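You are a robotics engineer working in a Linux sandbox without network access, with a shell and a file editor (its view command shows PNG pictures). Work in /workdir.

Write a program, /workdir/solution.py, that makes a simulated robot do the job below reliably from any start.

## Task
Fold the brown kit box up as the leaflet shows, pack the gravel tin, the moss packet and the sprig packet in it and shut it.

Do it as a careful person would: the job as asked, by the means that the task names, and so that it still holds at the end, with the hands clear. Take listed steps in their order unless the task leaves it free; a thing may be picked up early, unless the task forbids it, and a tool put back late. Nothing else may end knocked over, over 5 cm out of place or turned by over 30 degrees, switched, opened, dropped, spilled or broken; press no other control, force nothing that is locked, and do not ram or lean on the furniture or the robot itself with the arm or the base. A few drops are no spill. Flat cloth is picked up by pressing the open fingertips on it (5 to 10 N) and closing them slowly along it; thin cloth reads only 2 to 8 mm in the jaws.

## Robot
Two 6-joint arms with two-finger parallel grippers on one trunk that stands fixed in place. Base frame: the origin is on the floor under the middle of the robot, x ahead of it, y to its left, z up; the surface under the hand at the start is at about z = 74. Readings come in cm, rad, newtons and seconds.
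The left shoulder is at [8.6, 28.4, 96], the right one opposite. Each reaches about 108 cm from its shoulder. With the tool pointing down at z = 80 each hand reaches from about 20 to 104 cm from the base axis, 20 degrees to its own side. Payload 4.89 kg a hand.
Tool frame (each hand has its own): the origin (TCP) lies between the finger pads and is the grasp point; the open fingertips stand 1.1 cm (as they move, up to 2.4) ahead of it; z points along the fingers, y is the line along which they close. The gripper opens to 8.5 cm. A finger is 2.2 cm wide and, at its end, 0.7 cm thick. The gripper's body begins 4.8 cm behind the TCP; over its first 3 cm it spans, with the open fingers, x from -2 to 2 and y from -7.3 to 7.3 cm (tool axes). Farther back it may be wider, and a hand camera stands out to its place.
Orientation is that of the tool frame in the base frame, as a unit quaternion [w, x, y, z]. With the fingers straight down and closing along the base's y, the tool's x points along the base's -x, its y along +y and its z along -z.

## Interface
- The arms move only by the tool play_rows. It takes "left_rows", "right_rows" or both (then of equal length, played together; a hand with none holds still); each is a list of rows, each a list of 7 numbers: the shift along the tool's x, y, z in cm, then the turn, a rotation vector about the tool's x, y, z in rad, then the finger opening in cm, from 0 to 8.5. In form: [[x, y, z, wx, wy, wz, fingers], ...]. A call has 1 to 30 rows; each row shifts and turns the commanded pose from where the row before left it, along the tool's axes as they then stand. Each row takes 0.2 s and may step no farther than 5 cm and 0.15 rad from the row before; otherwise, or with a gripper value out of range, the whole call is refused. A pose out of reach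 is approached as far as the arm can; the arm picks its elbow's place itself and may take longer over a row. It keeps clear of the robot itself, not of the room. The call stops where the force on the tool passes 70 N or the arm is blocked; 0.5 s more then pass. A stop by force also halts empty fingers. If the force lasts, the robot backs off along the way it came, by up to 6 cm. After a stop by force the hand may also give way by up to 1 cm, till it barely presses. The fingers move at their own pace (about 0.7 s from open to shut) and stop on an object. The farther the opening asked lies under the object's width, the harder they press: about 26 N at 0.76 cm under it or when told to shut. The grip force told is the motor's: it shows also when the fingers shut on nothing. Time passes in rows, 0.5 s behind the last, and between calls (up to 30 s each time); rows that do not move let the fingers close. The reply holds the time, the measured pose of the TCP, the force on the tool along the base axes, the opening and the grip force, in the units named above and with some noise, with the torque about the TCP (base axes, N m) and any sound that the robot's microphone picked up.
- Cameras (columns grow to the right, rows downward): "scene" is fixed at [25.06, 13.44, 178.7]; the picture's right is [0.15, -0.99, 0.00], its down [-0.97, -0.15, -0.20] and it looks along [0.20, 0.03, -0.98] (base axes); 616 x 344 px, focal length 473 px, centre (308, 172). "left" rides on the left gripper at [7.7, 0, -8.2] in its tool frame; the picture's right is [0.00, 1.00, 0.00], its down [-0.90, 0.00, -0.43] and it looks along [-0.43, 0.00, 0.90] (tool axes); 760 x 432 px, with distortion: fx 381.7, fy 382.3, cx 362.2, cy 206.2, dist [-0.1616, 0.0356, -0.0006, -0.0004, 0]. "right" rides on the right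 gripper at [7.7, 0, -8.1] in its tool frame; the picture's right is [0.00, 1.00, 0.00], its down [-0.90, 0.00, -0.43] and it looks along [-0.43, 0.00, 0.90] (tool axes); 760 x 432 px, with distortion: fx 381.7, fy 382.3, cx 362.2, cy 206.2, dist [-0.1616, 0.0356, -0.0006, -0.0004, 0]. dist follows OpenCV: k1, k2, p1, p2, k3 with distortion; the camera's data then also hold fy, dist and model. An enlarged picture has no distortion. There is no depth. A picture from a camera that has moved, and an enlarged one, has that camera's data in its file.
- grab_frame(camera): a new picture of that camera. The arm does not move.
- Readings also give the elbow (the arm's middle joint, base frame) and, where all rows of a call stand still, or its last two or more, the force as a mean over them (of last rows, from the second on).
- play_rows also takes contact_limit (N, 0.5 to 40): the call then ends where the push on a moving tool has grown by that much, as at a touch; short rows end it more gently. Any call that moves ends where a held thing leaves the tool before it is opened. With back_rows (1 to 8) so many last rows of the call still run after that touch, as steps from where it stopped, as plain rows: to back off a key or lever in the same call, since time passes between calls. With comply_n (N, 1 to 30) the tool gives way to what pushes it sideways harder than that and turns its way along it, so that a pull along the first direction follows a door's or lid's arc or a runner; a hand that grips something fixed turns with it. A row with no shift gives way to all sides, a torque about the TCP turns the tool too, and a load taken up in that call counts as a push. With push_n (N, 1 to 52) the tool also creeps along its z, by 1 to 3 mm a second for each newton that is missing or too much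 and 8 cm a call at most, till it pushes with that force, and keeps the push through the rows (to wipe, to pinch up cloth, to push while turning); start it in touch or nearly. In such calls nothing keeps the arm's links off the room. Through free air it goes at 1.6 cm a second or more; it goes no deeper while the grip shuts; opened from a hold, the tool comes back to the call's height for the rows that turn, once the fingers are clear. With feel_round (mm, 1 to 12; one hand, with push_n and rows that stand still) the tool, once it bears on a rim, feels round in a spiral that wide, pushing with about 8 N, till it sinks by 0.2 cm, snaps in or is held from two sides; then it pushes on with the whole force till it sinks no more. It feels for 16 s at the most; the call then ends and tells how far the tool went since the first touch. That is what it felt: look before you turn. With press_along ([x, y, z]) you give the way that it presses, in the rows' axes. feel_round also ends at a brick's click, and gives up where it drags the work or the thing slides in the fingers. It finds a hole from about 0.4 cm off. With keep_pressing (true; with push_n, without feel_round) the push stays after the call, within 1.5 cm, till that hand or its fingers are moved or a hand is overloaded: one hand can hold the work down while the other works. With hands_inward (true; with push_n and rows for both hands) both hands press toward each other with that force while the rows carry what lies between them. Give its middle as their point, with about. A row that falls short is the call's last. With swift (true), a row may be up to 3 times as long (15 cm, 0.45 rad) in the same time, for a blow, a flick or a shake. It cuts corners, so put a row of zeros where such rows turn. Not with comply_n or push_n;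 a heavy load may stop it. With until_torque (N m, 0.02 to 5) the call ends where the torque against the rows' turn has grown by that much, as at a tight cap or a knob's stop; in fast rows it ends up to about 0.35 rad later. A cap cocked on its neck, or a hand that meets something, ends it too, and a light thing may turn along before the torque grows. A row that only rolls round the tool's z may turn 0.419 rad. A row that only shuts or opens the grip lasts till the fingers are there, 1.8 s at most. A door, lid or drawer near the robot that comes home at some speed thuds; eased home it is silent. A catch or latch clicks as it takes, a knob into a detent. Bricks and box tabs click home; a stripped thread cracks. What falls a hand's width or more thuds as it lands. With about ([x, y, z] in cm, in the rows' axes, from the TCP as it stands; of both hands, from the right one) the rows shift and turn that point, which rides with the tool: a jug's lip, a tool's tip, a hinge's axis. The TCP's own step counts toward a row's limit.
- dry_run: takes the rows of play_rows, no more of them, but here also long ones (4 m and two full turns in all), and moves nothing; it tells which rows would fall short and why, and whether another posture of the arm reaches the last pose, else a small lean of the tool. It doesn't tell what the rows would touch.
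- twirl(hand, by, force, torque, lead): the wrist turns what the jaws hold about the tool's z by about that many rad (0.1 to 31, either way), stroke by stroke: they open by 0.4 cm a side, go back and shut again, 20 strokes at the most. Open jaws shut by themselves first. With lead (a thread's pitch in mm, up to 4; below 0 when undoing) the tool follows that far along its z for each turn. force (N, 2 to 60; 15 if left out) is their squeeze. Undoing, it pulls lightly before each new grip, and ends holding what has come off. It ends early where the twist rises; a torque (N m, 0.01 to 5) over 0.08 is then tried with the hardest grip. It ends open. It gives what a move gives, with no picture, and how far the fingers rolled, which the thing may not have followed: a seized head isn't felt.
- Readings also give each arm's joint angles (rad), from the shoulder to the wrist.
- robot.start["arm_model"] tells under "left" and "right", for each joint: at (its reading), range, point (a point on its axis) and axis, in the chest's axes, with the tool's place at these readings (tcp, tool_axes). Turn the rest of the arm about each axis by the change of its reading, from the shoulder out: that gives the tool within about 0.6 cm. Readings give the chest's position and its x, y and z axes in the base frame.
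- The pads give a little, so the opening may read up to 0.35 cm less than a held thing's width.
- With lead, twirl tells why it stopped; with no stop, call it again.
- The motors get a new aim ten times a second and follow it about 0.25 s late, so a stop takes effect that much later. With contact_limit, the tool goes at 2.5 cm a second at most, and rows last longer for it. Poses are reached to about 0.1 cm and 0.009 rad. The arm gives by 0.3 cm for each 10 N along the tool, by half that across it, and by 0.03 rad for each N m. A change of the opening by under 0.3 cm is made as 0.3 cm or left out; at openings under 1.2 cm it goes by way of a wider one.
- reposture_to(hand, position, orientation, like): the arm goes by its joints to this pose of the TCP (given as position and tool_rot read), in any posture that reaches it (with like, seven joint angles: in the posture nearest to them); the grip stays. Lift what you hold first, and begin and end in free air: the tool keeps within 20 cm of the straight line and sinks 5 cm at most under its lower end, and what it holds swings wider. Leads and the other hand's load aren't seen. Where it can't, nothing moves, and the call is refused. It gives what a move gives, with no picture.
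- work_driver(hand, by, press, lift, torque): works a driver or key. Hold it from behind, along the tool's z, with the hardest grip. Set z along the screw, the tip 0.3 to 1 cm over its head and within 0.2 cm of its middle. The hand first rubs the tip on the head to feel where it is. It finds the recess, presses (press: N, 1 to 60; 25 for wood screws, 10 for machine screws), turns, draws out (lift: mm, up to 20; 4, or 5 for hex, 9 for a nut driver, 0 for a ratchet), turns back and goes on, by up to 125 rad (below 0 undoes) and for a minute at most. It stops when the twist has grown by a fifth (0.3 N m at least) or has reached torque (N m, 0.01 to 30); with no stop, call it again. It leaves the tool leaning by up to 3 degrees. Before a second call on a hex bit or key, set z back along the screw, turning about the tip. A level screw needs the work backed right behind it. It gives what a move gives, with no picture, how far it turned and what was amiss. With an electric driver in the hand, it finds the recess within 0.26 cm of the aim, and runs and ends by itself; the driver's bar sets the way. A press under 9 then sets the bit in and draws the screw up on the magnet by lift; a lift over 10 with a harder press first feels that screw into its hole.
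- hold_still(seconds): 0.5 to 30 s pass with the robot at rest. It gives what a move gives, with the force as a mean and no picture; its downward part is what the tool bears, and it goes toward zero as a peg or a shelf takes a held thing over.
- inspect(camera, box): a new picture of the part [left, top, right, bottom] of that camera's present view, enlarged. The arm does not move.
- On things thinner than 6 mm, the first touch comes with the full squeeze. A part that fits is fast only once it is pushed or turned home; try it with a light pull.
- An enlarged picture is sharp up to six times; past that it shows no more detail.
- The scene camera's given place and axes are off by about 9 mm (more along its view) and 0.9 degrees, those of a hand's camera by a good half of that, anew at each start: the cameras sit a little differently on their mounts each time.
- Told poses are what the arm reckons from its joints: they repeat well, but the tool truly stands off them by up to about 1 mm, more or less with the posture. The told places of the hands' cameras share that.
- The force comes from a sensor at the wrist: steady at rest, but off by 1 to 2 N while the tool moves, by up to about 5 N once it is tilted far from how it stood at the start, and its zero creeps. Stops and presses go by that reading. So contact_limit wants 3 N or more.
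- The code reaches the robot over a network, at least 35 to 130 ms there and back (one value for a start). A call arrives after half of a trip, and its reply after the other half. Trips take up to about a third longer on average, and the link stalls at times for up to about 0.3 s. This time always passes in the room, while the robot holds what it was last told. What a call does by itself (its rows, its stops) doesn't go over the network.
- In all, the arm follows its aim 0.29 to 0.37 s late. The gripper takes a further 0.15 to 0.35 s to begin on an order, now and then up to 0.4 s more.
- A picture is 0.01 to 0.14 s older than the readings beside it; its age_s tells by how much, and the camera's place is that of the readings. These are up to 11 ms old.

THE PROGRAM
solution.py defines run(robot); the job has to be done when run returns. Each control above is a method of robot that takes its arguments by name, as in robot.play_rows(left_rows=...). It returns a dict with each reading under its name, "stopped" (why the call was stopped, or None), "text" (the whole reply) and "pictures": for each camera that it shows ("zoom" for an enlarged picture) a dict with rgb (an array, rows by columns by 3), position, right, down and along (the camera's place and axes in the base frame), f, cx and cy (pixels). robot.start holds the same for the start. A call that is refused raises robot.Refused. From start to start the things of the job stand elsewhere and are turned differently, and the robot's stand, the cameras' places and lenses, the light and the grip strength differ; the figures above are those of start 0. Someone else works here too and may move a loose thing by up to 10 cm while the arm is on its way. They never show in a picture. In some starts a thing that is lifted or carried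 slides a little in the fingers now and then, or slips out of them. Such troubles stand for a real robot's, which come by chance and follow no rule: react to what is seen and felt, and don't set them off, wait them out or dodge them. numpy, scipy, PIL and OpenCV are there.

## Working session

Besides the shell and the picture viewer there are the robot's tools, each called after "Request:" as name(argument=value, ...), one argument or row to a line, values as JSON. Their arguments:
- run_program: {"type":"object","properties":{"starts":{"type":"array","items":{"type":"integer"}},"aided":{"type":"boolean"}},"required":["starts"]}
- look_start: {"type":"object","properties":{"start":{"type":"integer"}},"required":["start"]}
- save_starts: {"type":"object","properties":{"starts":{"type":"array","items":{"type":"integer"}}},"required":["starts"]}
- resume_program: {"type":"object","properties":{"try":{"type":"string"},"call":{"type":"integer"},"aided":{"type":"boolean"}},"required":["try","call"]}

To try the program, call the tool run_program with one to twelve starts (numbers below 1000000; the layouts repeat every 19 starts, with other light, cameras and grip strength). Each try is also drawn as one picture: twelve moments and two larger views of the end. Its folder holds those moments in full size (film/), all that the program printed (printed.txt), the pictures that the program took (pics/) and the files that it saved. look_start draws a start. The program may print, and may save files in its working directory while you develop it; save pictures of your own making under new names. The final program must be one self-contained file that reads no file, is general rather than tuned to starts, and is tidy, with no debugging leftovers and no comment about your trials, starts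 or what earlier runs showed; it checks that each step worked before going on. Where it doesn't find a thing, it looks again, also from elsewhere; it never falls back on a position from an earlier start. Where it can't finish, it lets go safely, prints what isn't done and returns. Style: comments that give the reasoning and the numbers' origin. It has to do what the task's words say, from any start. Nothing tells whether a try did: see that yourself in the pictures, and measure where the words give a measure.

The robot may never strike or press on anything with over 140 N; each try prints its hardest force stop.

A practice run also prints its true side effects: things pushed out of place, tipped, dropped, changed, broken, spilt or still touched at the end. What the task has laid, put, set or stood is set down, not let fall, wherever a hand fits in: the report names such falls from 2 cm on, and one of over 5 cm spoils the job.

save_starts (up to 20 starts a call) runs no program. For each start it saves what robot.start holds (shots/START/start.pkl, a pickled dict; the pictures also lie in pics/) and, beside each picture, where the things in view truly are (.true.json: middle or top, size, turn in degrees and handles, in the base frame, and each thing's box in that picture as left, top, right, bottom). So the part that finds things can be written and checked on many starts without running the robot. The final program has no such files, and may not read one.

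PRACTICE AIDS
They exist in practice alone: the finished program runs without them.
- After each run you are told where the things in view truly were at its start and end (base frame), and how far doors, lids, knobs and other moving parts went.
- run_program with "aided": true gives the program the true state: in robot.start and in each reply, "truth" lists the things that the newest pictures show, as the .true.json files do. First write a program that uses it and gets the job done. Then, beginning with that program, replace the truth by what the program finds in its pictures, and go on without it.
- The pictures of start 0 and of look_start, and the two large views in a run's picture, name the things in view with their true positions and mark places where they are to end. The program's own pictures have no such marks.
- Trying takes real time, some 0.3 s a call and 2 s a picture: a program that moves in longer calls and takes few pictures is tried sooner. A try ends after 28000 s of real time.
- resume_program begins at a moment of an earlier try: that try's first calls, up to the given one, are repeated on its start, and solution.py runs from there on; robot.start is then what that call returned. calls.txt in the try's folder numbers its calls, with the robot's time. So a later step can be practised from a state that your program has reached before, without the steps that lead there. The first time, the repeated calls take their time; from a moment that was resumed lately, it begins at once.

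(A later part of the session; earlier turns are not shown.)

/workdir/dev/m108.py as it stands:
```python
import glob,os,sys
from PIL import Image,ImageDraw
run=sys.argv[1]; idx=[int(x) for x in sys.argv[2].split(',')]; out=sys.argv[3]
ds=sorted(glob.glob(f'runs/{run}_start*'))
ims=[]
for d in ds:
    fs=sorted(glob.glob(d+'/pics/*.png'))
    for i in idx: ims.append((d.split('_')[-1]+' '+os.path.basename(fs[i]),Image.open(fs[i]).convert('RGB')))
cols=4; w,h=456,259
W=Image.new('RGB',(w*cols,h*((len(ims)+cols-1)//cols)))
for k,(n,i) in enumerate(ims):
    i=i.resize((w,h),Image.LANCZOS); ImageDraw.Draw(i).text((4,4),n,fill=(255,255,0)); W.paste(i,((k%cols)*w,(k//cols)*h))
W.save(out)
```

View /workdir/pics/m108.png

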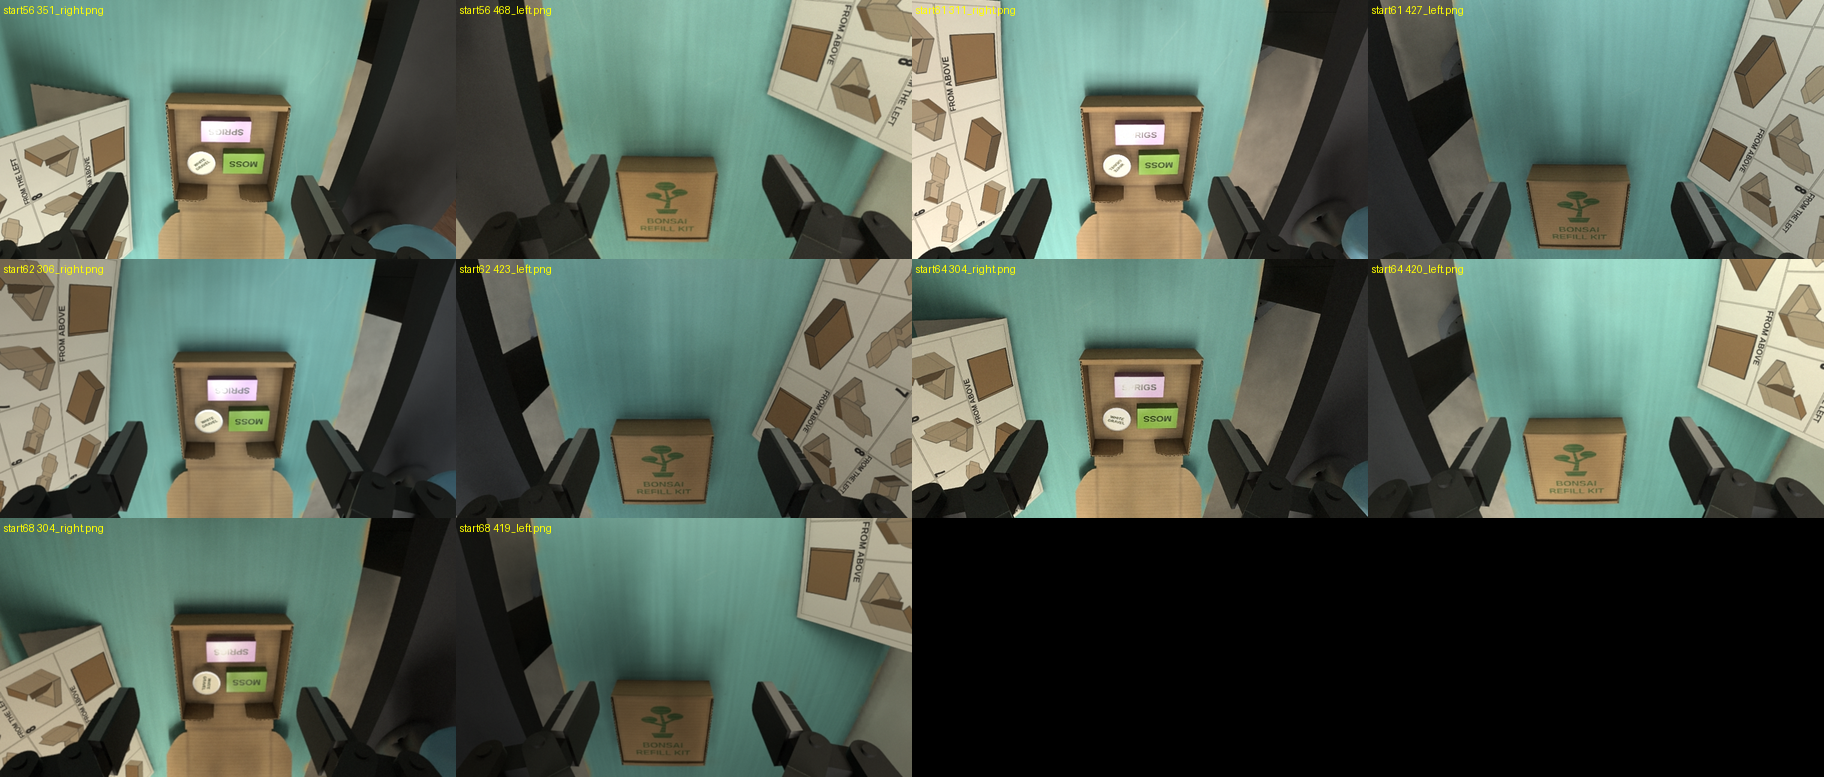

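Request:
run_program(
  starts=[70,71,72,73,74,75,76,77,78,79],
)

```text
start 70: the program ran to its end; ended at 746 s after 372 calls; force stops 0; side effects: none; picture: runs/116_start70/film.png
truly, at the start (base frame, cm): brown kit box middle [47.8, 20.5, 74.1], turned -13.0 degrees; gravel tin middle [77.2, 0.4, 75.0], turned 99.0 degrees; brown kit box inside top [47.8, 20.6, 74.3], turned -13.0 degrees; moss packet middle [50.8, -11.3, 75.0], turned -8.0 degrees; sprig packet middle [48.8, -25.2, 75.0], turned 23.0 degrees; brown kit box right side middle [59.3, 17.8, 74.1], turned to 0.0 degrees (shut 90.0, open 0.0); brown kit box right back ear middle [62.1, 29.7, 74.1], turned to 0.0 degrees (shut 90.0, open 0.0); brown kit box back wall middle [50.6, 32.5, 74.1], turned to -0.0 degrees (shut 90.0, open 0.0); brown kit box right front ear middle [56.6, 5.9, 74.1], turned to -0.0 degrees (shut 90.0, open 0.0); leaflet middle [85.1, 40.6, 87.3], turned -92.0 degrees; brown kit box right lid wing middle [63.8, 41.9, 74.1], turned to 0.0 degrees (shut 90.0, open 0.0); brown kit box front wall middle [45.0, 8.4, 74.1], turned to -0.0 degrees (shut 90.0, open 0.0); brown kit box wall top middle [44.4, 5.5, 74.1], turned to -0.0 degrees (shut 90.0, open 0.0); brown kit box lid middle [53.2, 44.0, 74.1], turned to 0.0 degrees (shut 90.0, open 0.0); brown kit box left side middle [36.3, 23.1, 74.1], turned to 0.0 degrees (shut 90.0, open 0.0); brown kit box inner wall middle [43.7, 2.7, 74.1], turned to -0.0 degrees (shut 90.0, open 0.0)
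truly, at the end (base frame, cm): brown kit box wall top middle [53.0, -17.2, 79.4], turned to 93.9 degrees (shut 90.0, open 0.0); brown kit box lid flap middle [53.1, -16.4, 77.1], turned to 85.8 degrees (shut 90.0, open 0.0); brown kit box front wall middle [53.0, -17.5, 76.8], turned to 89.5 degrees (shut 90.0, open 0.0); brown kit box inner wall middle [53.0, -16.9, 76.8], turned to 86.4 degrees (shut 90.0, open 0.0); brown kit box lid middle [53.3, -7.1, 79.4], turned to 92.9 degrees (shut 90.0, open 0.0); brown kit box right lid wing middle [61.9, -7.7, 77.3], turned to 91.3 degrees (shut 90.0, open 0.0); brown kit box right side middle [62.4, -8.1, 76.8], turned to 89.7 degrees (shut 90.0, open 0.0); brown kit box left lid wing middle [44.5, -7.3, 77.3], turned to 89.5 degrees (shut 90.0, open 0.0); brown kit box left side middle [44.1, -7.6, 76.8], turned to 89.7 degrees (shut 90.0, open 0.0); brown kit box back wall middle [53.5, 1.9, 76.8], turned to 87.6 degrees (shut 90.0, open 0.0); leaflet middle [85.1, 40.6, 87.3], turned -92.0 degrees
truly, parts that move: brown kit box right side turns from 90 (shut) to 0 (open) degrees: 0 at the start, 0 to 132 on the way, 89.7 at the end; brown kit box right back ear turns from 90 (shut) to 0 (open) degrees: 0 at the start, -0.1 to 150.2 on the way, 89.5 at the end; brown kit box back wall turns from 90 (shut) to 0 (open) degrees: -0 at the start, -0.2 to 90.8 on the way, 87.6 at the end; brown kit box right front ear turns from 90 (shut) to 0 (open) degrees: -0 at the start, -0 to 138.5 on the way, 89.6 at the end; brown kit box right lid wing turns from 90 (shut) to 0 (open) degrees: 0 at the start, 0 to 156.7 on the way, 91.3 at the end; brown kit box front wall turns from 90 (shut) to 0 (open) degrees: -0 at the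 start, -0 to 91.2 on the way, 89.5 at the end; brown kit box wall top turns from 90 (shut) to 0 (open) degrees: -0 at the start, -0 to 97.5 on the way, 93.9 at the end; brown kit box lid turns from 90 (shut) to 0 (open) degrees: 0 at the start, -2.5 to 92.9 on the way, 92.9 at the end
The box is folded, packed and shut.

start 71: the program ran to its end; ended at 854 s after 406 calls; force stops 0; side effects: none; picture: runs/116_start71/film.png
truly, at the start (base frame, cm): brown kit box middle [50.1, 9.6, 74.1], turned 34.0 degrees; gravel tin middle [42.7, -23.3, 75.0], turned 85.0 degrees; brown kit box inside top [50.0, 9.7, 74.3], turned 34.0 degrees; moss packet middle [55.3, -26.7, 75.0], turned 72.0 degrees; sprig packet middle [36.8, -31.5, 75.0], turned 164.0 degrees; brown kit box right side middle [59.9, 16.2, 74.1], turned to -0.0 degrees (shut 90.0, open 0.0); brown kit box front wall middle [56.9, -0.6, 74.1], turned to -0.0 degrees (shut 90.0, open 0.0); brown kit box right front ear middle [66.7, 6.0, 74.1], turned to -0.0 degrees (shut 90.0, open 0.0); brown kit box wall top middle [58.6, -3.1, 74.1], turned to -0.0 degrees (shut 90.0, open 0.0); brown kit box back wall middle [43.2, 19.8, 74.1], turned to -0.0 degrees (shut 90.0, open 0.0); brown kit box right back ear middle [53.1, 26.3, 74.1], turned to 0.0 degrees (shut 90.0, open 0.0); brown kit box left side middle [40.3, 3.0, 74.1], turned to 0.0 degrees (shut 90.0, open 0.0); brown kit box inner wall middle [60.2, -5.6, 74.1], turned to -0.0 degrees (shut 90.0, open 0.0); brown kit box left front ear middle [47.1, -7.2, 74.1], turned to -0.0 degrees (shut 90.0, open 0.0); brown kit box left back ear middle [33.5, 13.2, 74.1], turned to 0.0 degrees (shut 90.0, open 0.0); leaflet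 middle [87.4, 13.1, 87.3], turned -87.0 degrees
truly, at the end (base frame, cm): brown kit box wall top middle [49.7, -17.2, 79.4], turned to 94.1 degrees (shut 90.0, open 0.0); brown kit box front wall middle [49.7, -17.6, 76.8], turned to 89.5 degrees (shut 90.0, open 0.0); brown kit box inner wall middle [49.7, -16.9, 76.8], turned to 86.4 degrees (shut 90.0, open 0.0); brown kit box lid flap middle [49.7, -16.5, 76.9], turned to 85.0 degrees (shut 90.0, open 0.0); brown kit box lid middle [49.7, -7.2, 79.3], turned to 93.5 degrees (shut 90.0, open 0.0); brown kit box right lid wing middle [58.4, -7.5, 77.2], turned to 90.8 degrees (shut 90.0, open 0.0); brown kit box right side middle [58.9, -7.9, 76.8], turned to 89.7 degrees (shut 90.0, open 0.0); brown kit box left lid wing middle [41.0, -7.5, 77.2], turned to 90.4 degrees (shut 90.0, open 0.0); brown kit box left side middle [40.5, -7.9, 76.8], turned to 89.7 degrees (shut 90.0, open 0.0); brown kit box back wall middle [49.7, 1.9, 76.8], turned to 87.7 degrees (shut 90.0, open 0.0); leaflet middle [87.4, 13.1, 87.3], turned -87.0 degrees
truly, parts that move: brown kit box right side turns from 90 (shut) to 0 (open) degrees: -0 at the start, -0 to 132.2 on the way, 89.7 at the end; brown kit box front wall turns from 90 (shut) to 0 (open) degrees: -0 at the start, -0 to 91.2 on the way, 89.5 at the end; brown kit box right front ear turns from 90 (shut) to 0 (open) degrees: -0 at the start, -0 to 138.2 on the way, 89.6 at the end; brown kit box wall top turns from 90 (shut) to 0 (open) degrees: -0 at the start, -0 to 97.4 on the way, 94.1 at the end; brown kit box back wall turns from 90 (shut) to 0 (open) degrees: -0 at the start, -0.2 to 90.5 on the way, 87.7 at the end; brown kit box right back ear turns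 from 90 (shut) to 0 (open) degrees: 0 at the start, -0.1 to 150.2 on the way, 89.5 at the end; brown kit box left side turns from 90 (shut) to 0 (open) degrees: 0 at the start, 0 to 128.3 on the way, 89.7 at the end; brown kit box inner wall turns from 90 (shut) to 0 (open) degrees: -0 at the start, -0 to 109.4 on the way, 86.4 at the end
The box is folded, packed and shut.

start 72: the program ran to its end; ended at 875 s after 415 calls; force stops 0; side effects: none; picture: runs/116_start72/film.png
truly, at the start (base frame, cm): brown kit box middle [49.5, 11.6, 74.1], turned 23.0 degrees; gravel tin middle [44.3, -18.8, 75.0], turned 84.0 degrees; brown kit box inside top [49.4, 11.8, 74.3], turned 23.0 degrees; moss packet middle [61.5, -25.1, 75.0], turned -62.0 degrees; sprig packet middle [71.5, -23.5, 75.0], turned 159.0 degrees; brown kit box right side middle [60.3, 16.3, 74.1], turned to 0.0 degrees (shut 90.0, open 0.0); brown kit box back wall middle [44.6, 23.0, 74.1], turned to -0.0 degrees (shut 90.0, open 0.0); brown kit box right back ear middle [55.4, 27.6, 74.1], turned to 0.0 degrees (shut 90.0, open 0.0); brown kit box front wall middle [54.4, 0.3, 74.1], turned to -0.0 degrees (shut 90.0, open 0.0); brown kit box right front ear middle [65.2, 5.1, 74.1], turned to -0.0 degrees (shut 90.0, open 0.0); brown kit box wall top middle [55.5, -2.4, 74.1], turned to -0.0 degrees (shut 90.0, open 0.0); brown kit box left side middle [38.6, 7.0, 74.1], turned to 0.0 degrees (shut 90.0, open 0.0); brown kit box inner wall middle [56.7, -5.1, 74.1], turned to -0.0 degrees (shut 90.0, open 0.0); brown kit box left back ear middle [33.8, 18.2, 74.1], turned to 0.0 degrees (shut 90.0, open 0.0); brown kit box left front ear middle [43.5, -4.3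, 74.1], turned to -0.0 degrees (shut 90.0, open 0.0); brown kit box lid middle [39.9, 33.8, 74.1], turned to 0.0 degrees (shut 90.0, open 0.0)
truly, at the end (base frame, cm): brown kit box wall top middle [54.3, -17.9, 79.4], turned to 94.1 degrees (shut 90.0, open 0.0); brown kit box lid flap middle [54.3, -17.1, 77.1], turned to 85.7 degrees (shut 90.0, open 0.0); brown kit box front wall middle [54.3, -18.2, 76.8], turned to 89.5 degrees (shut 90.0, open 0.0); brown kit box inner wall middle [54.3, -17.5, 76.8], turned to 86.3 degrees (shut 90.0, open 0.0); brown kit box lid middle [54.3, -7.8, 79.4], turned to 92.8 degrees (shut 90.0, open 0.0); brown kit box right lid wing middle [63.0, -8.2, 77.3], turned to 91.2 degrees (shut 90.0, open 0.0); brown kit box right side middle [63.5, -8.6, 76.8], turned to 89.9 degrees (shut 90.0, open 0.0); brown kit box left lid wing middle [45.6, -8.1, 77.3], turned to 89.0 degrees (shut 90.0, open 0.0); brown kit box left side middle [45.1, -8.5, 76.8], turned to 89.7 degrees (shut 90.0, open 0.0); brown kit box back wall middle [54.4, 1.2, 76.8], turned to 87.6 degrees (shut 90.0, open 0.0); leaflet middle [86.2, 13.7, 87.3], turned -88.0 degrees
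truly, parts that move: brown kit box right side turns from 90 (shut) to 0 (open) degrees: 0 at the start, 0 to 134.1 on the way, 89.9 at the end; brown kit box back wall turns from 90 (shut) to 0 (open) degrees: -0 at the start, -0.2 to 90.6 on the way, 87.6 at the end; brown kit box right back ear turns from 90 (shut) to 0 (open) degrees: 0 at the start, -0.2 to 150.7 on the way, 89.5 at the end; brown kit box front wall turns from 90 (shut) to 0 (open) degrees: -0 at the start, -0 to 91.2 on the way, 89.5 at the end; brown kit box right front ear turns from 90 (shut) to 0 (open) degrees: -0 at the start, -0 to 139.6 on the way, 89.6 at the end; brown kit box wall top turns from 90 (shut) to 0 (open) degrees: -0 at the start, -0.1 to 97.2 on the way, 94.1 at the end; brown kit box left side turns from 90 (shut) to 0 (open) degrees: 0 at the start, 0 to 127.4 on the way, 89.7 at the end; brown kit box inner wall turns from 90 (shut) to 0 (open) degrees: -0 at the start, -0.1 to 110.3 on the way, 86.3 at the end
Trying again: stopped in row 2 (right hand): the held thing left the tool; the commanded pose is now the measured one
The box is folded, packed and shut.

start 73: the program ran to its end; ended at 810 s after 393 calls; force stops 0; side effects: none; picture: runs/116_start73/film.png
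truly, at the start (base frame, cm): brown kit box middle [50.8, 7.8, 74.1], turned 14.0 degrees; gravel tin middle [41.0, -22.1, 75.0], turned -45.0 degrees; brown kit box inside top [50.8, 7.9, 74.3], turned 14.0 degrees; moss packet middle [55.9, -33.4, 75.0], turned 128.0 degrees; sprig packet middle [51.4, -21.4, 75.0], turned -57.0 degrees; brown kit box right side middle [62.3, 10.6, 74.1], turned to 0.0 degrees (shut 90.0, open 0.0); leaflet middle [81.3, 2.6, 87.3], turned -100.0 degrees; brown kit box right front ear middle [65.2, -1.3, 74.1], turned to -0.0 degrees (shut 90.0, open 0.0); brown kit box right back ear middle [59.3, 22.5, 74.1], turned to 0.0 degrees (shut 90.0, open 0.0); brown kit box front wall middle [53.8, -4.2, 74.1], turned to -0.0 degrees (shut 90.0, open 0.0); brown kit box wall top middle [54.5, -7.1, 74.1], turned to -0.0 degrees (shut 90.0, open 0.0); brown kit box back wall middle [47.9, 19.7, 74.1], turned to -0.0 degrees (shut 90.0, open 0.0); brown kit box inner wall middle [55.2, -10.0, 74.1], turned to -0.0 degrees (shut 90.0, open 0.0); brown kit box left side middle [39.4, 4.9, 74.1], turned to 0.0 degrees (shut 90.0, open 0.0); brown kit box left front ear middle [42.3, -7.0, 74.1], turned to -0.0 degrees (shut 90.0, open 0.0); brown kit box right lid wing middle [55.4, 34.1, 74.1], turned to 0.0 degrees (shut 90.0, open 0.0)
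truly, at the end (base frame, cm): brown kit box wall top middle [48.2, -17.6, 79.4], turned to 94.3 degrees (shut 90.0, open 0.0); brown kit box front wall middle [48.2, -17.9, 76.8], turned to 89.5 degrees (shut 90.0, open 0.0); brown kit box lid flap middle [48.2, -16.8, 76.9], turned to 85.0 degrees (shut 90.0, open 0.0); brown kit box inner wall middle [48.2, -17.2, 76.8], turned to 86.2 degrees (shut 90.0, open 0.0); brown kit box lid middle [48.2, -7.5, 79.3], turned to 93.4 degrees (shut 90.0, open 0.0); brown kit box right lid wing middle [56.9, -7.8, 77.2], turned to 89.6 degrees (shut 90.0, open 0.0); brown kit box right side middle [57.3, -8.2, 76.8], turned to 89.9 degrees (shut 90.0, open 0.0); brown kit box left lid wing middle [39.4, -7.8, 77.2], turned to 88.9 degrees (shut 90.0, open 0.0); brown kit box left side middle [39.0, -8.2, 76.8], turned to 89.7 degrees (shut 90.0, open 0.0); brown kit box back wall middle [48.2, 1.6, 76.8], turned to 87.7 degrees (shut 90.0, open 0.0); leaflet middle [81.3, 2.6, 87.3], turned -100.0 degrees
truly, parts that move: brown kit box right side turns from 90 (shut) to 0 (open) degrees: 0 at the start, 0 to 134.8 on the way, 89.9 at the end; brown kit box right front ear turns from 90 (shut) to 0 (open) degrees: -0 at the start, -1.1 to 138 on the way, 89.6 at the end; brown kit box right back ear turns from 90 (shut) to 0 (open) degrees: 0 at the start, -1.1 to 150.9 on the way, 89.5 at the end; brown kit box front wall turns from 90 (shut) to 0 (open) degrees: -0 at the start, -0 to 91.3 on the way, 89.5 at the end; brown kit box wall top turns from 90 (shut) to 0 (open) degrees: -0 at the start, -0.1 to 97.1 on the way, 94.3 at the end; brown kit box back wall turns from 90 (shut) to 0 (open) degrees: -0 at the start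, -0.2 to 90.5 on the way, 87.7 at the end; brown kit box inner wall turns from 90 (shut) to 0 (open) degrees: -0 at the start, -0 to 110.4 on the way, 86.2 at the end; brown kit box left side turns from 90 (shut) to 0 (open) degrees: 0 at the start, 0 to 127.4 on the way, 89.7 at the end
The box is folded, packed and shut.

start 74: the program ran to its end; ended at 782 s after 373 calls; force stops 0; side effects: none; picture: runs/116_start74/film.png
truly, at the start (base frame, cm): brown kit box middle [40.2, 20.3, 74.1], turned 7.0 degrees; gravel tin middle [43.5, -18.3, 75.0], turned -66.0 degrees; brown kit box inside top [40.2, 20.5, 74.3], turned 7.0 degrees; moss packet middle [28.2, -1.8, 75.0], turned -167.0 degrees; sprig packet middle [53.0, -11.2, 75.0], turned 172.0 degrees; leaflet middle [71.2, 27.4, 87.3], turned -79.0 degrees; brown kit box right back ear middle [50.4, 34.0, 74.1], turned to 0.0 degrees (shut 90.0, open 0.0); brown kit box right lid wing middle [47.8, 46.0, 74.1], turned to 0.0 degrees (shut 90.0, open 0.0); brown kit box inner wall middle [42.5, 2.2, 74.1], turned to -0.0 degrees (shut 90.0, open 0.0); brown kit box wall top middle [42.1, 5.1, 74.1], turned to -0.0 degrees (shut 90.0, open 0.0); brown kit box right side middle [51.9, 21.8, 74.1], turned to 0.0 degrees (shut 90.0, open 0.0); brown kit box right front ear middle [53.5, 9.7, 74.1], turned to -0.0 degrees (shut 90.0, open 0.0); brown kit box front wall middle [41.8, 8.1, 74.1], turned to -0.0 degrees (shut 90.0, open 0.0); brown kit box lid middle [37.2, 44.3, 74.1], turned to 0.0 degrees (shut 90.0, open 0.0); brown kit box back wall middle [38.7, 32.6, 74.1], turned to -0.0 degrees (shut 90.0, open 0.0)
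truly, at the end (base frame, cm): brown kit box wall top middle [41.4, -17.1, 79.4], turned to 93.9 degrees (shut 90.0, open 0.0); brown kit box front wall middle [41.4, -17.4, 76.8], turned to 89.5 degrees (shut 90.0, open 0.0); brown kit box lid flap middle [41.4, -16.3, 77.0], turned to 85.5 degrees (shut 90.0, open 0.0); brown kit box inner wall middle [41.4, -16.8, 76.8], turned to 86.4 degrees (shut 90.0, open 0.0); brown kit box lid middle [41.3, -7.0, 79.3], turned to 93.1 degrees (shut 90.0, open 0.0); brown kit box right lid wing middle [50.0, -7.3, 77.2], turned to 91.7 degrees (shut 90.0, open 0.0); brown kit box right side middle [50.5, -7.7, 76.8], turned to 89.7 degrees (shut 90.0, open 0.0); brown kit box left lid wing middle [32.6, -7.4, 77.2], turned to 89.2 degrees (shut 90.0, open 0.0); brown kit box left side middle [32.2, -7.8, 76.8], turned to 89.7 degrees (shut 90.0, open 0.0); brown kit box back wall middle [41.3, 2.0, 76.8], turned to 87.7 degrees (shut 90.0, open 0.0); leaflet middle [71.2, 27.4, 87.3], turned -79.0 degrees
truly, parts that move: brown kit box right back ear turns from 90 (shut) to 0 (open) degrees: 0 at the start, 0 to 149.5 on the way, 89.5 at the end; brown kit box right lid wing turns from 90 (shut) to 0 (open) degrees: 0 at the start, 0 to 157.2 on the way, 91.7 at the end; brown kit box inner wall turns from 90 (shut) to 0 (open) degrees: -0 at the start, -0 to 110.5 on the way, 86.4 at the end; brown kit box wall top turns from 90 (shut) to 0 (open) degrees: -0 at the start, -0 to 97.3 on the way, 93.9 at the end; brown kit box right side turns from 90 (shut) to 0 (open) degrees: 0 at the start, 0 to 131.1 on the way, 89.7 at the end; brown kit box right front ear turns from 90 (shut) to 0 (open) degrees: -0 at the start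, -0 to 139.9 on the way, 89.6 at the end; brown kit box front wall turns from 90 (shut) to 0 (open) degrees: -0 at the start, -0 to 91.2 on the way, 89.5 at the end; brown kit box lid turns from 90 (shut) to 0 (open) degrees: 0 at the start, -2.5 to 93.1 on the way, 93.1 at the end
The box is folded, packed and shut.

start 75: the program ran to its end; ended at 751 s after 369 calls; force stops 0; side effects: none; picture: runs/116_start75/film.png
truly, at the start (base frame, cm): brown kit box middle [41.8, 15.2, 74.1], turned 1.0 degrees; gravel tin middle [63.1, -3.4, 75.0], turned -141.0 degrees; brown kit box inside top [41.8, 15.3, 74.3], turned 1.0 degrees; moss packet middle [28.7, -17.5, 75.0], turned 40.0 degrees; sprig packet middle [40.0, -13.2, 75.0], turned 44.0 degrees; leaflet middle [69.4, 34.9, 87.3], turned -96.0 degrees; brown kit box right back ear middle [53.3, 27.7, 74.1], turned to 0.0 degrees (shut 90.0, open 0.0); brown kit box right side middle [53.6, 15.4, 74.1], turned to 0.0 degrees (shut 90.0, open 0.0); brown kit box right lid wing middle [52.0, 39.9, 74.1], turned to 0.0 degrees (shut 90.0, open 0.0); brown kit box back wall middle [41.5, 27.5, 74.1], turned to -0.0 degrees (shut 90.0, open 0.0); brown kit box right front ear middle [53.9, 3.2, 74.1], turned to -0.0 degrees (shut 90.0, open 0.0); brown kit box lid middle [41.3, 39.3, 74.1], turned to 0.0 degrees (shut 90.0, open 0.0); brown kit box front wall middle [42.1, 2.8, 74.1], turned to -0.0 degrees (shut 90.0, open 0.0); brown kit box wall top middle [42.2, -0.1, 74.1], turned to -0.0 degrees (shut 90.0, open 0.0); brown kit box left back ear middle [29.7, 27.1, 74.1], turned to 0.0 degrees (shut 90.0, open 0.0); brown kit box lid flap middle [41.0, 50.6, 74.1], turned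 to 0.0 degrees (shut 90.0, open 0.0)
truly, at the end (base frame, cm): brown kit box wall top middle [40.1, -17.4, 79.4], turned to 92.4 degrees (shut 90.0, open 0.0); brown kit box front wall middle [40.1, -17.7, 76.8], turned to 89.5 degrees (shut 90.0, open 0.0); brown kit box lid flap middle [40.1, -16.6, 76.9], turned to 85.5 degrees (shut 90.0, open 0.0); brown kit box inner wall middle [40.1, -17.0, 76.8], turned to 87.8 degrees (shut 90.0, open 0.0); brown kit box lid middle [40.1, -7.3, 79.3], turned to 93.3 degrees (shut 90.0, open 0.0); brown kit box right lid wing middle [48.7, -7.6, 77.2], turned to 91.7 degrees (shut 90.0, open 0.0); brown kit box right side middle [49.3, -8.0, 76.8], turned to 89.5 degrees (shut 90.0, open 0.0); brown kit box left lid wing middle [31.4, -7.7, 77.2], turned to 89.9 degrees (shut 90.0, open 0.0); brown kit box left side middle [30.9, -8.1, 76.8], turned to 89.5 degrees (shut 90.0, open 0.0); brown kit box back wall middle [40.0, 1.7, 76.8], turned to 87.7 degrees (shut 90.0, open 0.0); leaflet middle [69.4, 34.9, 87.3], turned -96.0 degrees
truly, parts that move: brown kit box right back ear turns from 90 (shut) to 0 (open) degrees: 0 at the start, -0.2 to 151.1 on the way, 89.5 at the end; brown kit box right side turns from 90 (shut) to 0 (open) degrees: 0 at the start, 0 to 133.1 on the way, 89.5 at the end; brown kit box right lid wing turns from 90 (shut) to 0 (open) degrees: 0 at the start, 0 to 157.4 on the way, 91.7 at the end; brown kit box back wall turns from 90 (shut) to 0 (open) degrees: -0 at the start, -0.2 to 90.5 on the way, 87.7 at the end; brown kit box right front ear turns from 90 (shut) to 0 (open) degrees: -0 at the start, -0 to 137.6 on the way, 89.6 at the end; brown kit box lid turns from 90 (shut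) to 0 (open) degrees: 0 at the start, -2.5 to 93.3 on the way, 93.3 at the end; brown kit box front wall turns from 90 (shut) to 0 (open) degrees: -0 at the start, -0 to 91.2 on the way, 89.5 at the end; brown kit box wall top turns from 90 (shut) to 0 (open) degrees: -0 at the start, -0 to 96.7 on the way, 92.4 at the end
The box is folded, packed and shut.

start 76: the program ran to its end; ended at 764 s after 369 calls; force stops 0; side effects: none; picture: runs/116_start76/film.png
truly, at the start (base frame, cm): brown kit box middle [42.5, 22.5, 74.1], turned -8.0 degrees; gravel tin middle [48.6, -15.0, 75.0], turned -128.0 degrees; brown kit box inside top [42.5, 22.7, 74.3], turned -8.0 degrees; moss packet middle [36.6, -18.9, 75.0], turned 28.0 degrees; sprig packet middle [67.0, -2.4, 75.0], turned -123.0 degrees; brown kit box right back ear middle [55.9, 32.9, 74.1], turned to 0.0 degrees (shut 90.0, open 0.0); leaflet middle [77.9, 28.4, 87.3], turned -91.0 degrees; brown kit box right side middle [54.2, 20.8, 74.1], turned to 0.0 degrees (shut 90.0, open 0.0); brown kit box back wall middle [44.3, 34.7, 74.1], turned to -0.0 degrees (shut 90.0, open 0.0); brown kit box right lid wing middle [56.7, 45.2, 74.1], turned to 0.0 degrees (shut 90.0, open 0.0); brown kit box lid middle [46.0, 46.4, 74.1], turned to 0.0 degrees (shut 90.0, open 0.0); brown kit box right front ear middle [52.4, 8.7, 74.1], turned to -0.0 degrees (shut 90.0, open 0.0); brown kit box left back ear middle [32.6, 36.4, 74.1], turned to 0.0 degrees (shut 90.0, open 0.0); brown kit box front wall middle [40.7, 10.3, 74.1], turned to -0.0 degrees (shut 90.0, open 0.0); brown kit box inner wall middle [39.8, 4.5, 74.1], turned to -0.0 degrees (shut 90.0, open 0.0); brown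 kit box left side middle [30.8, 24.2, 74.1], turned to 0.0 degrees (shut 90.0, open 0.0)
truly, at the end (base frame, cm): brown kit box wall top middle [48.6, -17.4, 79.4], turned to 94.2 degrees (shut 90.0, open 0.0); brown kit box lid flap middle [48.6, -16.6, 77.1], turned to 86.0 degrees (shut 90.0, open 0.0); brown kit box front wall middle [48.6, -17.7, 76.8], turned to 89.5 degrees (shut 90.0, open 0.0); brown kit box inner wall middle [48.6, -17.1, 76.8], turned to 86.1 degrees (shut 90.0, open 0.0); brown kit box lid middle [48.7, -7.3, 79.4], turned to 92.7 degrees (shut 90.0, open 0.0); brown kit box right lid wing middle [57.3, -7.7, 77.3], turned to 90.9 degrees (shut 90.0, open 0.0); brown kit box right side middle [57.8, -8.1, 76.8], turned to 89.7 degrees (shut 90.0, open 0.0); brown kit box left lid wing middle [40.0, -7.6, 77.3], turned to 90.5 degrees (shut 90.0, open 0.0); brown kit box left side middle [39.5, -8.0, 76.8], turned to 89.7 degrees (shut 90.0, open 0.0); brown kit box back wall middle [48.7, 1.7, 76.8], turned to 87.6 degrees (shut 90.0, open 0.0); leaflet middle [77.9, 28.4, 87.3], turned -91.0 degrees
truly, parts that move: brown kit box right back ear turns from 90 (shut) to 0 (open) degrees: 0 at the start, 0 to 150.6 on the way, 89.5 at the end; brown kit box right side turns from 90 (shut) to 0 (open) degrees: 0 at the start, 0 to 129.6 on the way, 89.7 at the end; brown kit box back wall turns from 90 (shut) to 0 (open) degrees: -0 at the start, -0.2 to 90.8 on the way, 87.6 at the end; brown kit box right lid wing turns from 90 (shut) to 0 (open) degrees: 0 at the start, 0 to 155.9 on the way, 90.9 at the end; brown kit box lid turns from 90 (shut) to 0 (open) degrees: 0 at the start, -2.5 to 92.7 on the way, 92.7 at the end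; brown kit box right front ear turns from 90 (shut) to 0 (open) degrees: -0 at the start, -0 to 139 on the way, 89.6 at the end; brown kit box left back ear turns from 90 (shut) to 0 (open) degrees: 0 at the start, -0.2 to 149.8 on the way, 89.5 at the end; brown kit box front wall turns from 90 (shut) to 0 (open) degrees: -0 at the start, -0 to 91.2 on the way, 89.5 at the end
The box is folded, packed and shut.

start 77: the program ran to its end; ended at 806 s after 396 calls; force stops 0; side effects: none; picture: runs/116_start77/film.png
truly, at the start (base frame, cm): brown kit box middle [39.5, 20.8, 74.1], turned 13.0 degrees; gravel tin middle [27.6, -5.4, 75.0], turned -50.0 degrees; brown kit box inside top [39.4, 21.0, 74.3], turned 13.0 degrees; moss packet middle [38.3, -8.5, 75.0], turned -53.0 degrees; sprig packet middle [56.5, -13.7, 75.0], turned -90.0 degrees; leaflet middle [73.6, 33.7, 87.3], turned -98.0 degrees; brown kit box inner wall middle [43.7, 3.1, 74.1], turned to -0.0 degrees (shut 90.0, open 0.0); brown kit box wall top middle [43.0, 5.9, 74.1], turned to -0.0 degrees (shut 90.0, open 0.0); brown kit box right front ear middle [53.8, 11.6, 74.1], turned to -0.0 degrees (shut 90.0, open 0.0); brown kit box front wall middle [42.3, 8.8, 74.1], turned to -0.0 degrees (shut 90.0, open 0.0); brown kit box right lid wing middle [44.3, 47.1, 74.1], turned to 0.0 degrees (shut 90.0, open 0.0); brown kit box right back ear middle [48.1, 35.5, 74.1], turned to 0.0 degrees (shut 90.0, open 0.0); brown kit box left front ear middle [30.8, 6.2, 74.1], turned to -0.0 degrees (shut 90.0, open 0.0); brown kit box right side middle [51.0, 23.6, 74.1], turned to 0.0 degrees (shut 90.0, open 0.0)
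truly, at the end (base frame, cm): brown kit box wall top middle [43.1, -17.6, 79.4], turned to 94.3 degrees (shut 90.0, open 0.0); brown kit box lid flap middle [43.1, -16.8, 77.1], turned to 85.8 degrees (shut 90.0, open 0.0); brown kit box front wall middle [43.1, -17.9, 76.8], turned to 89.5 degrees (shut 90.0, open 0.0); brown kit box inner wall middle [43.1, -17.3, 76.8], turned to 86.0 degrees (shut 90.0, open 0.0); brown kit box lid middle [43.2, -7.5, 79.4], turned to 92.8 degrees (shut 90.0, open 0.0); brown kit box right lid wing middle [51.9, -7.9, 77.3], turned to 90.0 degrees (shut 90.0, open 0.0); brown kit box right side middle [52.3, -8.3, 76.8], turned to 89.7 degrees (shut 90.0, open 0.0); brown kit box left lid wing middle [34.4, -7.8, 77.3], turned to 89.9 degrees (shut 90.0, open 0.0); brown kit box left side middle [34.0, -8.2, 76.8], turned to 89.7 degrees (shut 90.0, open 0.0); brown kit box back wall middle [43.2, 1.5, 76.8], turned to 87.6 degrees (shut 90.0, open 0.0); leaflet middle [73.6, 33.7, 87.3], turned -98.0 degrees
truly, parts that move: brown kit box inner wall turns from 90 (shut) to 0 (open) degrees: -0 at the start, -0.1 to 108.3 on the way, 86 at the end; brown kit box wall top turns from 90 (shut) to 0 (open) degrees: -0 at the start, -0 to 97.2 on the way, 94.3 at the end; brown kit box right front ear turns from 90 (shut) to 0 (open) degrees: -0 at the start, -0 to 138.5 on the way, 89.6 at the end; brown kit box front wall turns from 90 (shut) to 0 (open) degrees: -0 at the start, -0 to 91.2 on the way, 89.5 at the end; brown kit box right lid wing turns from 90 (shut) to 0 (open) degrees: 0 at the start, 0 to 154.3 on the way, 90 at the end; brown kit box right back ear turns from 90 (shut) to 0 (open) degrees: 0 at the start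, -0.2 to 151.2 on the way, 89.5 at the end; brown kit box left front ear turns from 90 (shut) to 0 (open) degrees: -0 at the start, -0 to 138.8 on the way, 89.6 at the end; brown kit box right side turns from 90 (shut) to 0 (open) degrees: 0 at the start, 0 to 133.5 on the way, 89.7 at the end
Trying again: stopped in row 2 (right hand): the held thing left the tool; the commanded pose is now the measured one
The box is folded, packed and shut.

start 78: the program ran to its end; ended at 848 s after 422 calls; force stops 1, the hardest at 70 N; side effects: none; picture: runs/116_start78/film.png
truly, at the start (base frame, cm): brown kit box middle [38.6, -2.1, 74.1], turned -2.0 degrees; gravel tin middle [53.0, -34.9, 75.0], turned 10.0 degrees; brown kit box inside top [38.6, -1.9, 74.3], turned -2.0 degrees; moss packet middle [32.3, -33.3, 75.0], turned -73.0 degrees; sprig packet middle [59.2, -15.0, 75.0], turned -122.0 degrees; brown kit box right side middle [50.4, -2.6, 74.1], turned to 0.0 degrees (shut 90.0, open 0.0); brown kit box right back ear middle [50.9, 9.7, 74.1], turned to 0.0 degrees (shut 90.0, open 0.0); leaflet middle [72.2, 20.8, 87.3], turned -86.0 degrees; brown kit box right front ear middle [50.0, -14.8, 74.1], turned to -0.0 degrees (shut 90.0, open 0.0); brown kit box back wall middle [39.1, 10.2, 74.1], turned to -0.0 degrees (shut 90.0, open 0.0); brown kit box inner wall middle [38.0, -20.4, 74.1], turned to -0.0 degrees (shut 90.0, open 0.0); brown kit box right lid wing middle [50.3, 21.9, 74.1], turned to 0.0 degrees (shut 90.0, open 0.0); brown kit box front wall middle [38.2, -14.4, 74.1], turned to -0.0 degrees (shut 90.0, open 0.0); brown kit box wall top middle [38.1, -17.4, 74.1], turned to -0.0 degrees (shut 90.0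, open 0.0); brown kit box lid middle [39.5, 22.0, 74.1], turned to 0.0 degrees (shut 90.0, open 0.0); brown kit box left side middle [26.8, -1.7, 74.1], turned to 0.0 degrees (shut 90.0, open 0.0)
truly, at the end (base frame, cm): brown kit box wall top middle [43.0, -17.8, 79.4], turned to 92.5 degrees (shut 90.0, open 0.0); brown kit box front wall middle [43.0, -18.2, 76.8], turned to 89.5 degrees (shut 90.0, open 0.0); brown kit box lid flap middle [43.0, -17.1, 76.9], turned to 85.2 degrees (shut 90.0, open 0.0); brown kit box inner wall middle [43.0, -17.5, 76.8], turned to 87.9 degrees (shut 90.0, open 0.0); brown kit box lid middle [43.0, -7.8, 79.3], turned to 93.4 degrees (shut 90.0, open 0.0); brown kit box right lid wing middle [51.7, -8.1, 77.2], turned to 90.5 degrees (shut 90.0, open 0.0); brown kit box right side middle [52.2, -8.5, 76.8], turned to 89.5 degrees (shut 90.0, open 0.0); brown kit box left lid wing middle [34.3, -8.1, 77.2], turned to 89.9 degrees (shut 90.0, open 0.0); brown kit box left side middle [33.8, -8.5, 76.8], turned to 89.5 degrees (shut 90.0, open 0.0); brown kit box back wall middle [43.0, 1.3, 76.8], turned to 87.7 degrees (shut 90.0, open 0.0); leaflet middle [72.2, 20.8, 87.3], turned -86.0 degrees
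truly, parts that move: brown kit box right side turns from 90 (shut) to 0 (open) degrees: 0 at the start, 0 to 132.5 on the way, 89.5 at the end; brown kit box right back ear turns from 90 (shut) to 0 (open) degrees: 0 at the start, -0.1 to 151.3 on the way, 89.5 at the end; brown kit box right front ear turns from 90 (shut) to 0 (open) degrees: -0 at the start, -0 to 139 on the way, 89.6 at the end; brown kit box back wall turns from 90 (shut) to 0 (open) degrees: -0 at the start, -0.2 to 90.5 on the way, 87.7 at the end; brown kit box inner wall turns from 90 (shut) to 0 (open) degrees: -0 at the start, -0 to 110.1 on the way, 87.9 at the end; brown kit box right lid wing turns from 90 (shut) to 0 (open) degrees: 0 at the start, 0 to 155.4 on the way, 90.5 at the end; brown kit box front wall turns from 90 (shut) to 0 (open) degrees: -0 at the start, -0.3 to 91.2 on the way, 89.5 at the end; brown kit box wall top turns from 90 (shut) to 0 (open) degrees: -0 at the start, -0 to 97.2 on the way, 92.5 at the end
Trouble in fold_front_ears: stopped in row 11 (left hand): the force on the tool passed its limit at 70 N (the readings are from after the stop); the commanded pose is now the measured one
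The box is folded, packed and shut.

start 79: the program ran to its end; ended at 811 s after 409 calls; force stops 0; side effects: none; picture: runs/116_start79/film.png
truly, at the start (base frame, cm): brown kit box middle [42.6, 21.5, 74.1], turned 0.0 degrees; gravel tin middle [31.8, -11.2, 75.0], turned -170.0 degrees; brown kit box inside top [42.6, 21.7, 74.3], turned 0.0 degrees; moss packet middle [42.3, -6.9, 75.0], turned -5.0 degrees; sprig packet middle [63.5, -7.7, 75.0], turned 9.0 degrees; leaflet middle [75.3, 36.8, 87.3], turned -91.0 degrees; brown kit box right back ear middle [54.4, 33.8, 74.1], turned to 0.0 degrees (shut 90.0, open 0.0); brown kit box right lid wing middle [53.3, 46.0, 74.1], turned to 0.0 degrees (shut 90.0, open 0.0); brown kit box inner wall middle [42.6, 3.2, 74.1], turned to -0.0 degrees (shut 90.0, open 0.0); brown kit box right side middle [54.4, 21.5, 74.1], turned to 0.0 degrees (shut 90.0, open 0.0); brown kit box wall top middle [42.6, 6.2, 74.1], turned to -0.0 degrees (shut 90.0, open 0.0); brown kit box right front ear middle [54.4, 9.3, 74.1], turned to -0.0 degrees (shut 90.0, open 0.0); brown kit box back wall middle [42.6, 33.8, 74.1], turned to -0.0 degrees (shut 90.0, open 0.0); brown kit box front wall middle [42.6, 9.2, 74.1], turned to -0.0 degrees (shut 90.0, open 0.0); brown kit box lid middle [42.6, 45.6, 74.1], turned to 0.0 degrees (shut 90.0, open 0.0); brown kit box lid flap middle [42.5, 57.0, 74.1], turned to 0.0 degrees (shut 90.0, open 0.0)
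truly, at the end (base frame, cm): brown kit box wall top middle [46.3, -16.6, 79.4], turned to 94.2 degrees (shut 90.0, open 0.0); brown kit box front wall middle [46.3, -16.9, 76.8], turned to 89.5 degrees (shut 90.0, open 0.0); brown kit box lid flap middle [46.3, -15.8, 77.0], turned to 85.4 degrees (shut 90.0, open 0.0); brown kit box inner wall middle [46.3, -16.3, 76.8], turned to 86.2 degrees (shut 90.0, open 0.0); brown kit box lid middle [46.2, -6.5, 79.3], turned to 93.1 degrees (shut 90.0, open 0.0); brown kit box right lid wing middle [54.9, -6.8, 77.2], turned to 90.6 degrees (shut 90.0, open 0.0); brown kit box right side middle [55.4, -7.2, 76.8], turned to 89.7 degrees (shut 90.0, open 0.0); brown kit box left lid wing middle [37.5, -6.9, 77.2], turned to 90.5 degrees (shut 90.0, open 0.0); brown kit box left side middle [37.1, -7.3, 76.8], turned to 89.7 degrees (shut 90.0, open 0.0); brown kit box back wall middle [46.2, 2.5, 76.8], turned to 87.7 degrees (shut 90.0, open 0.0); leaflet middle [75.3, 36.8, 87.3], turned -91.0 degrees
truly, parts that move: brown kit box right back ear turns from 90 (shut) to 0 (open) degrees: 0 at the start, -3.7 to 151.4 on the way, 89.5 at the end; brown kit box right lid wing turns from 90 (shut) to 0 (open) degrees: 0 at the start, 0 to 155.4 on the way, 90.6 at the end; brown kit box inner wall turns from 90 (shut) to 0 (open) degrees: -0 at the start, -0 to 109.1 on the way, 86.2 at the end; brown kit box right side turns from 90 (shut) to 0 (open) degrees: 0 at the start, 0 to 136.4 on the way, 89.7 at the end; brown kit box wall top turns from 90 (shut) to 0 (open) degrees: -0 at the start, -0 to 97.6 on the way, 94.2 at the end; brown kit box right front ear turns from 90 (shut) to 0 (open) degrees: -0 at the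 start, -3.7 to 137.8 on the way, 89.6 at the end; brown kit box back wall turns from 90 (shut) to 0 (open) degrees: -0 at the start, -0.2 to 90.5 on the way, 87.7 at the end; brown kit box front wall turns from 90 (shut) to 0 (open) degrees: -0 at the start, -0 to 91.2 on the way, 89.5 at the end
Trouble in square_up: the box is not seen where and as it should be
The box is folded, packed and shut.
```

```bash
cd /workdir && cp solution.py dev/solution_116.py && cp -r src dev/src_116 && python3 dev/m108.py 116 -14,-2 pics/m108.png; cat runs/116_start78/calls.txt | sed -n 95,135p | cut -c1-160
```

```text
95 179.5 s play_rows
96 183.8 s play_rows
97 190.4 s hold_still
98 193.8 s play_rows
99 195.6 s play_rows
100 196.7 s hold_still
101 196.8 s grab_frame
102 198.9 s play_rows
103 203.6 s play_rows
104 210.2 s hold_still
105 212.9 s play_rows
106 214.2 s play_rows
107 215.3 s hold_still
108 215.4 s grab_frame
109 218.1 s play_rows
110 220.8 s play_rows
111 222.4 s hold_still
112 223.9 s play_rows
113 225.2 s play_rows
114 226.7 s play_rows
115 229.1 s play_rows
116 230.2 s play_rows
117 231.9 s play_rows
118 234.5 s play_rows
119 235.6 s hold_still
120 235.7 s grab_frame
121 235.8 s grab_frame
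122 237.1 s play_rows
123 238.2 s hold_still
124 238.3 s grab_frame
125 238.5 s grab_frame
126 241.1 s play_rows
127 242.1 s hold_still
128 242.2 s grab_frame
129 243.5 s play_rows
130 244.6 s hold_still
131 248.3 s play_rows
132 250.3 s play_rows
133 252.2 s play_rows
134 254.2 s play_rows
135 255.3 s hold_still
```

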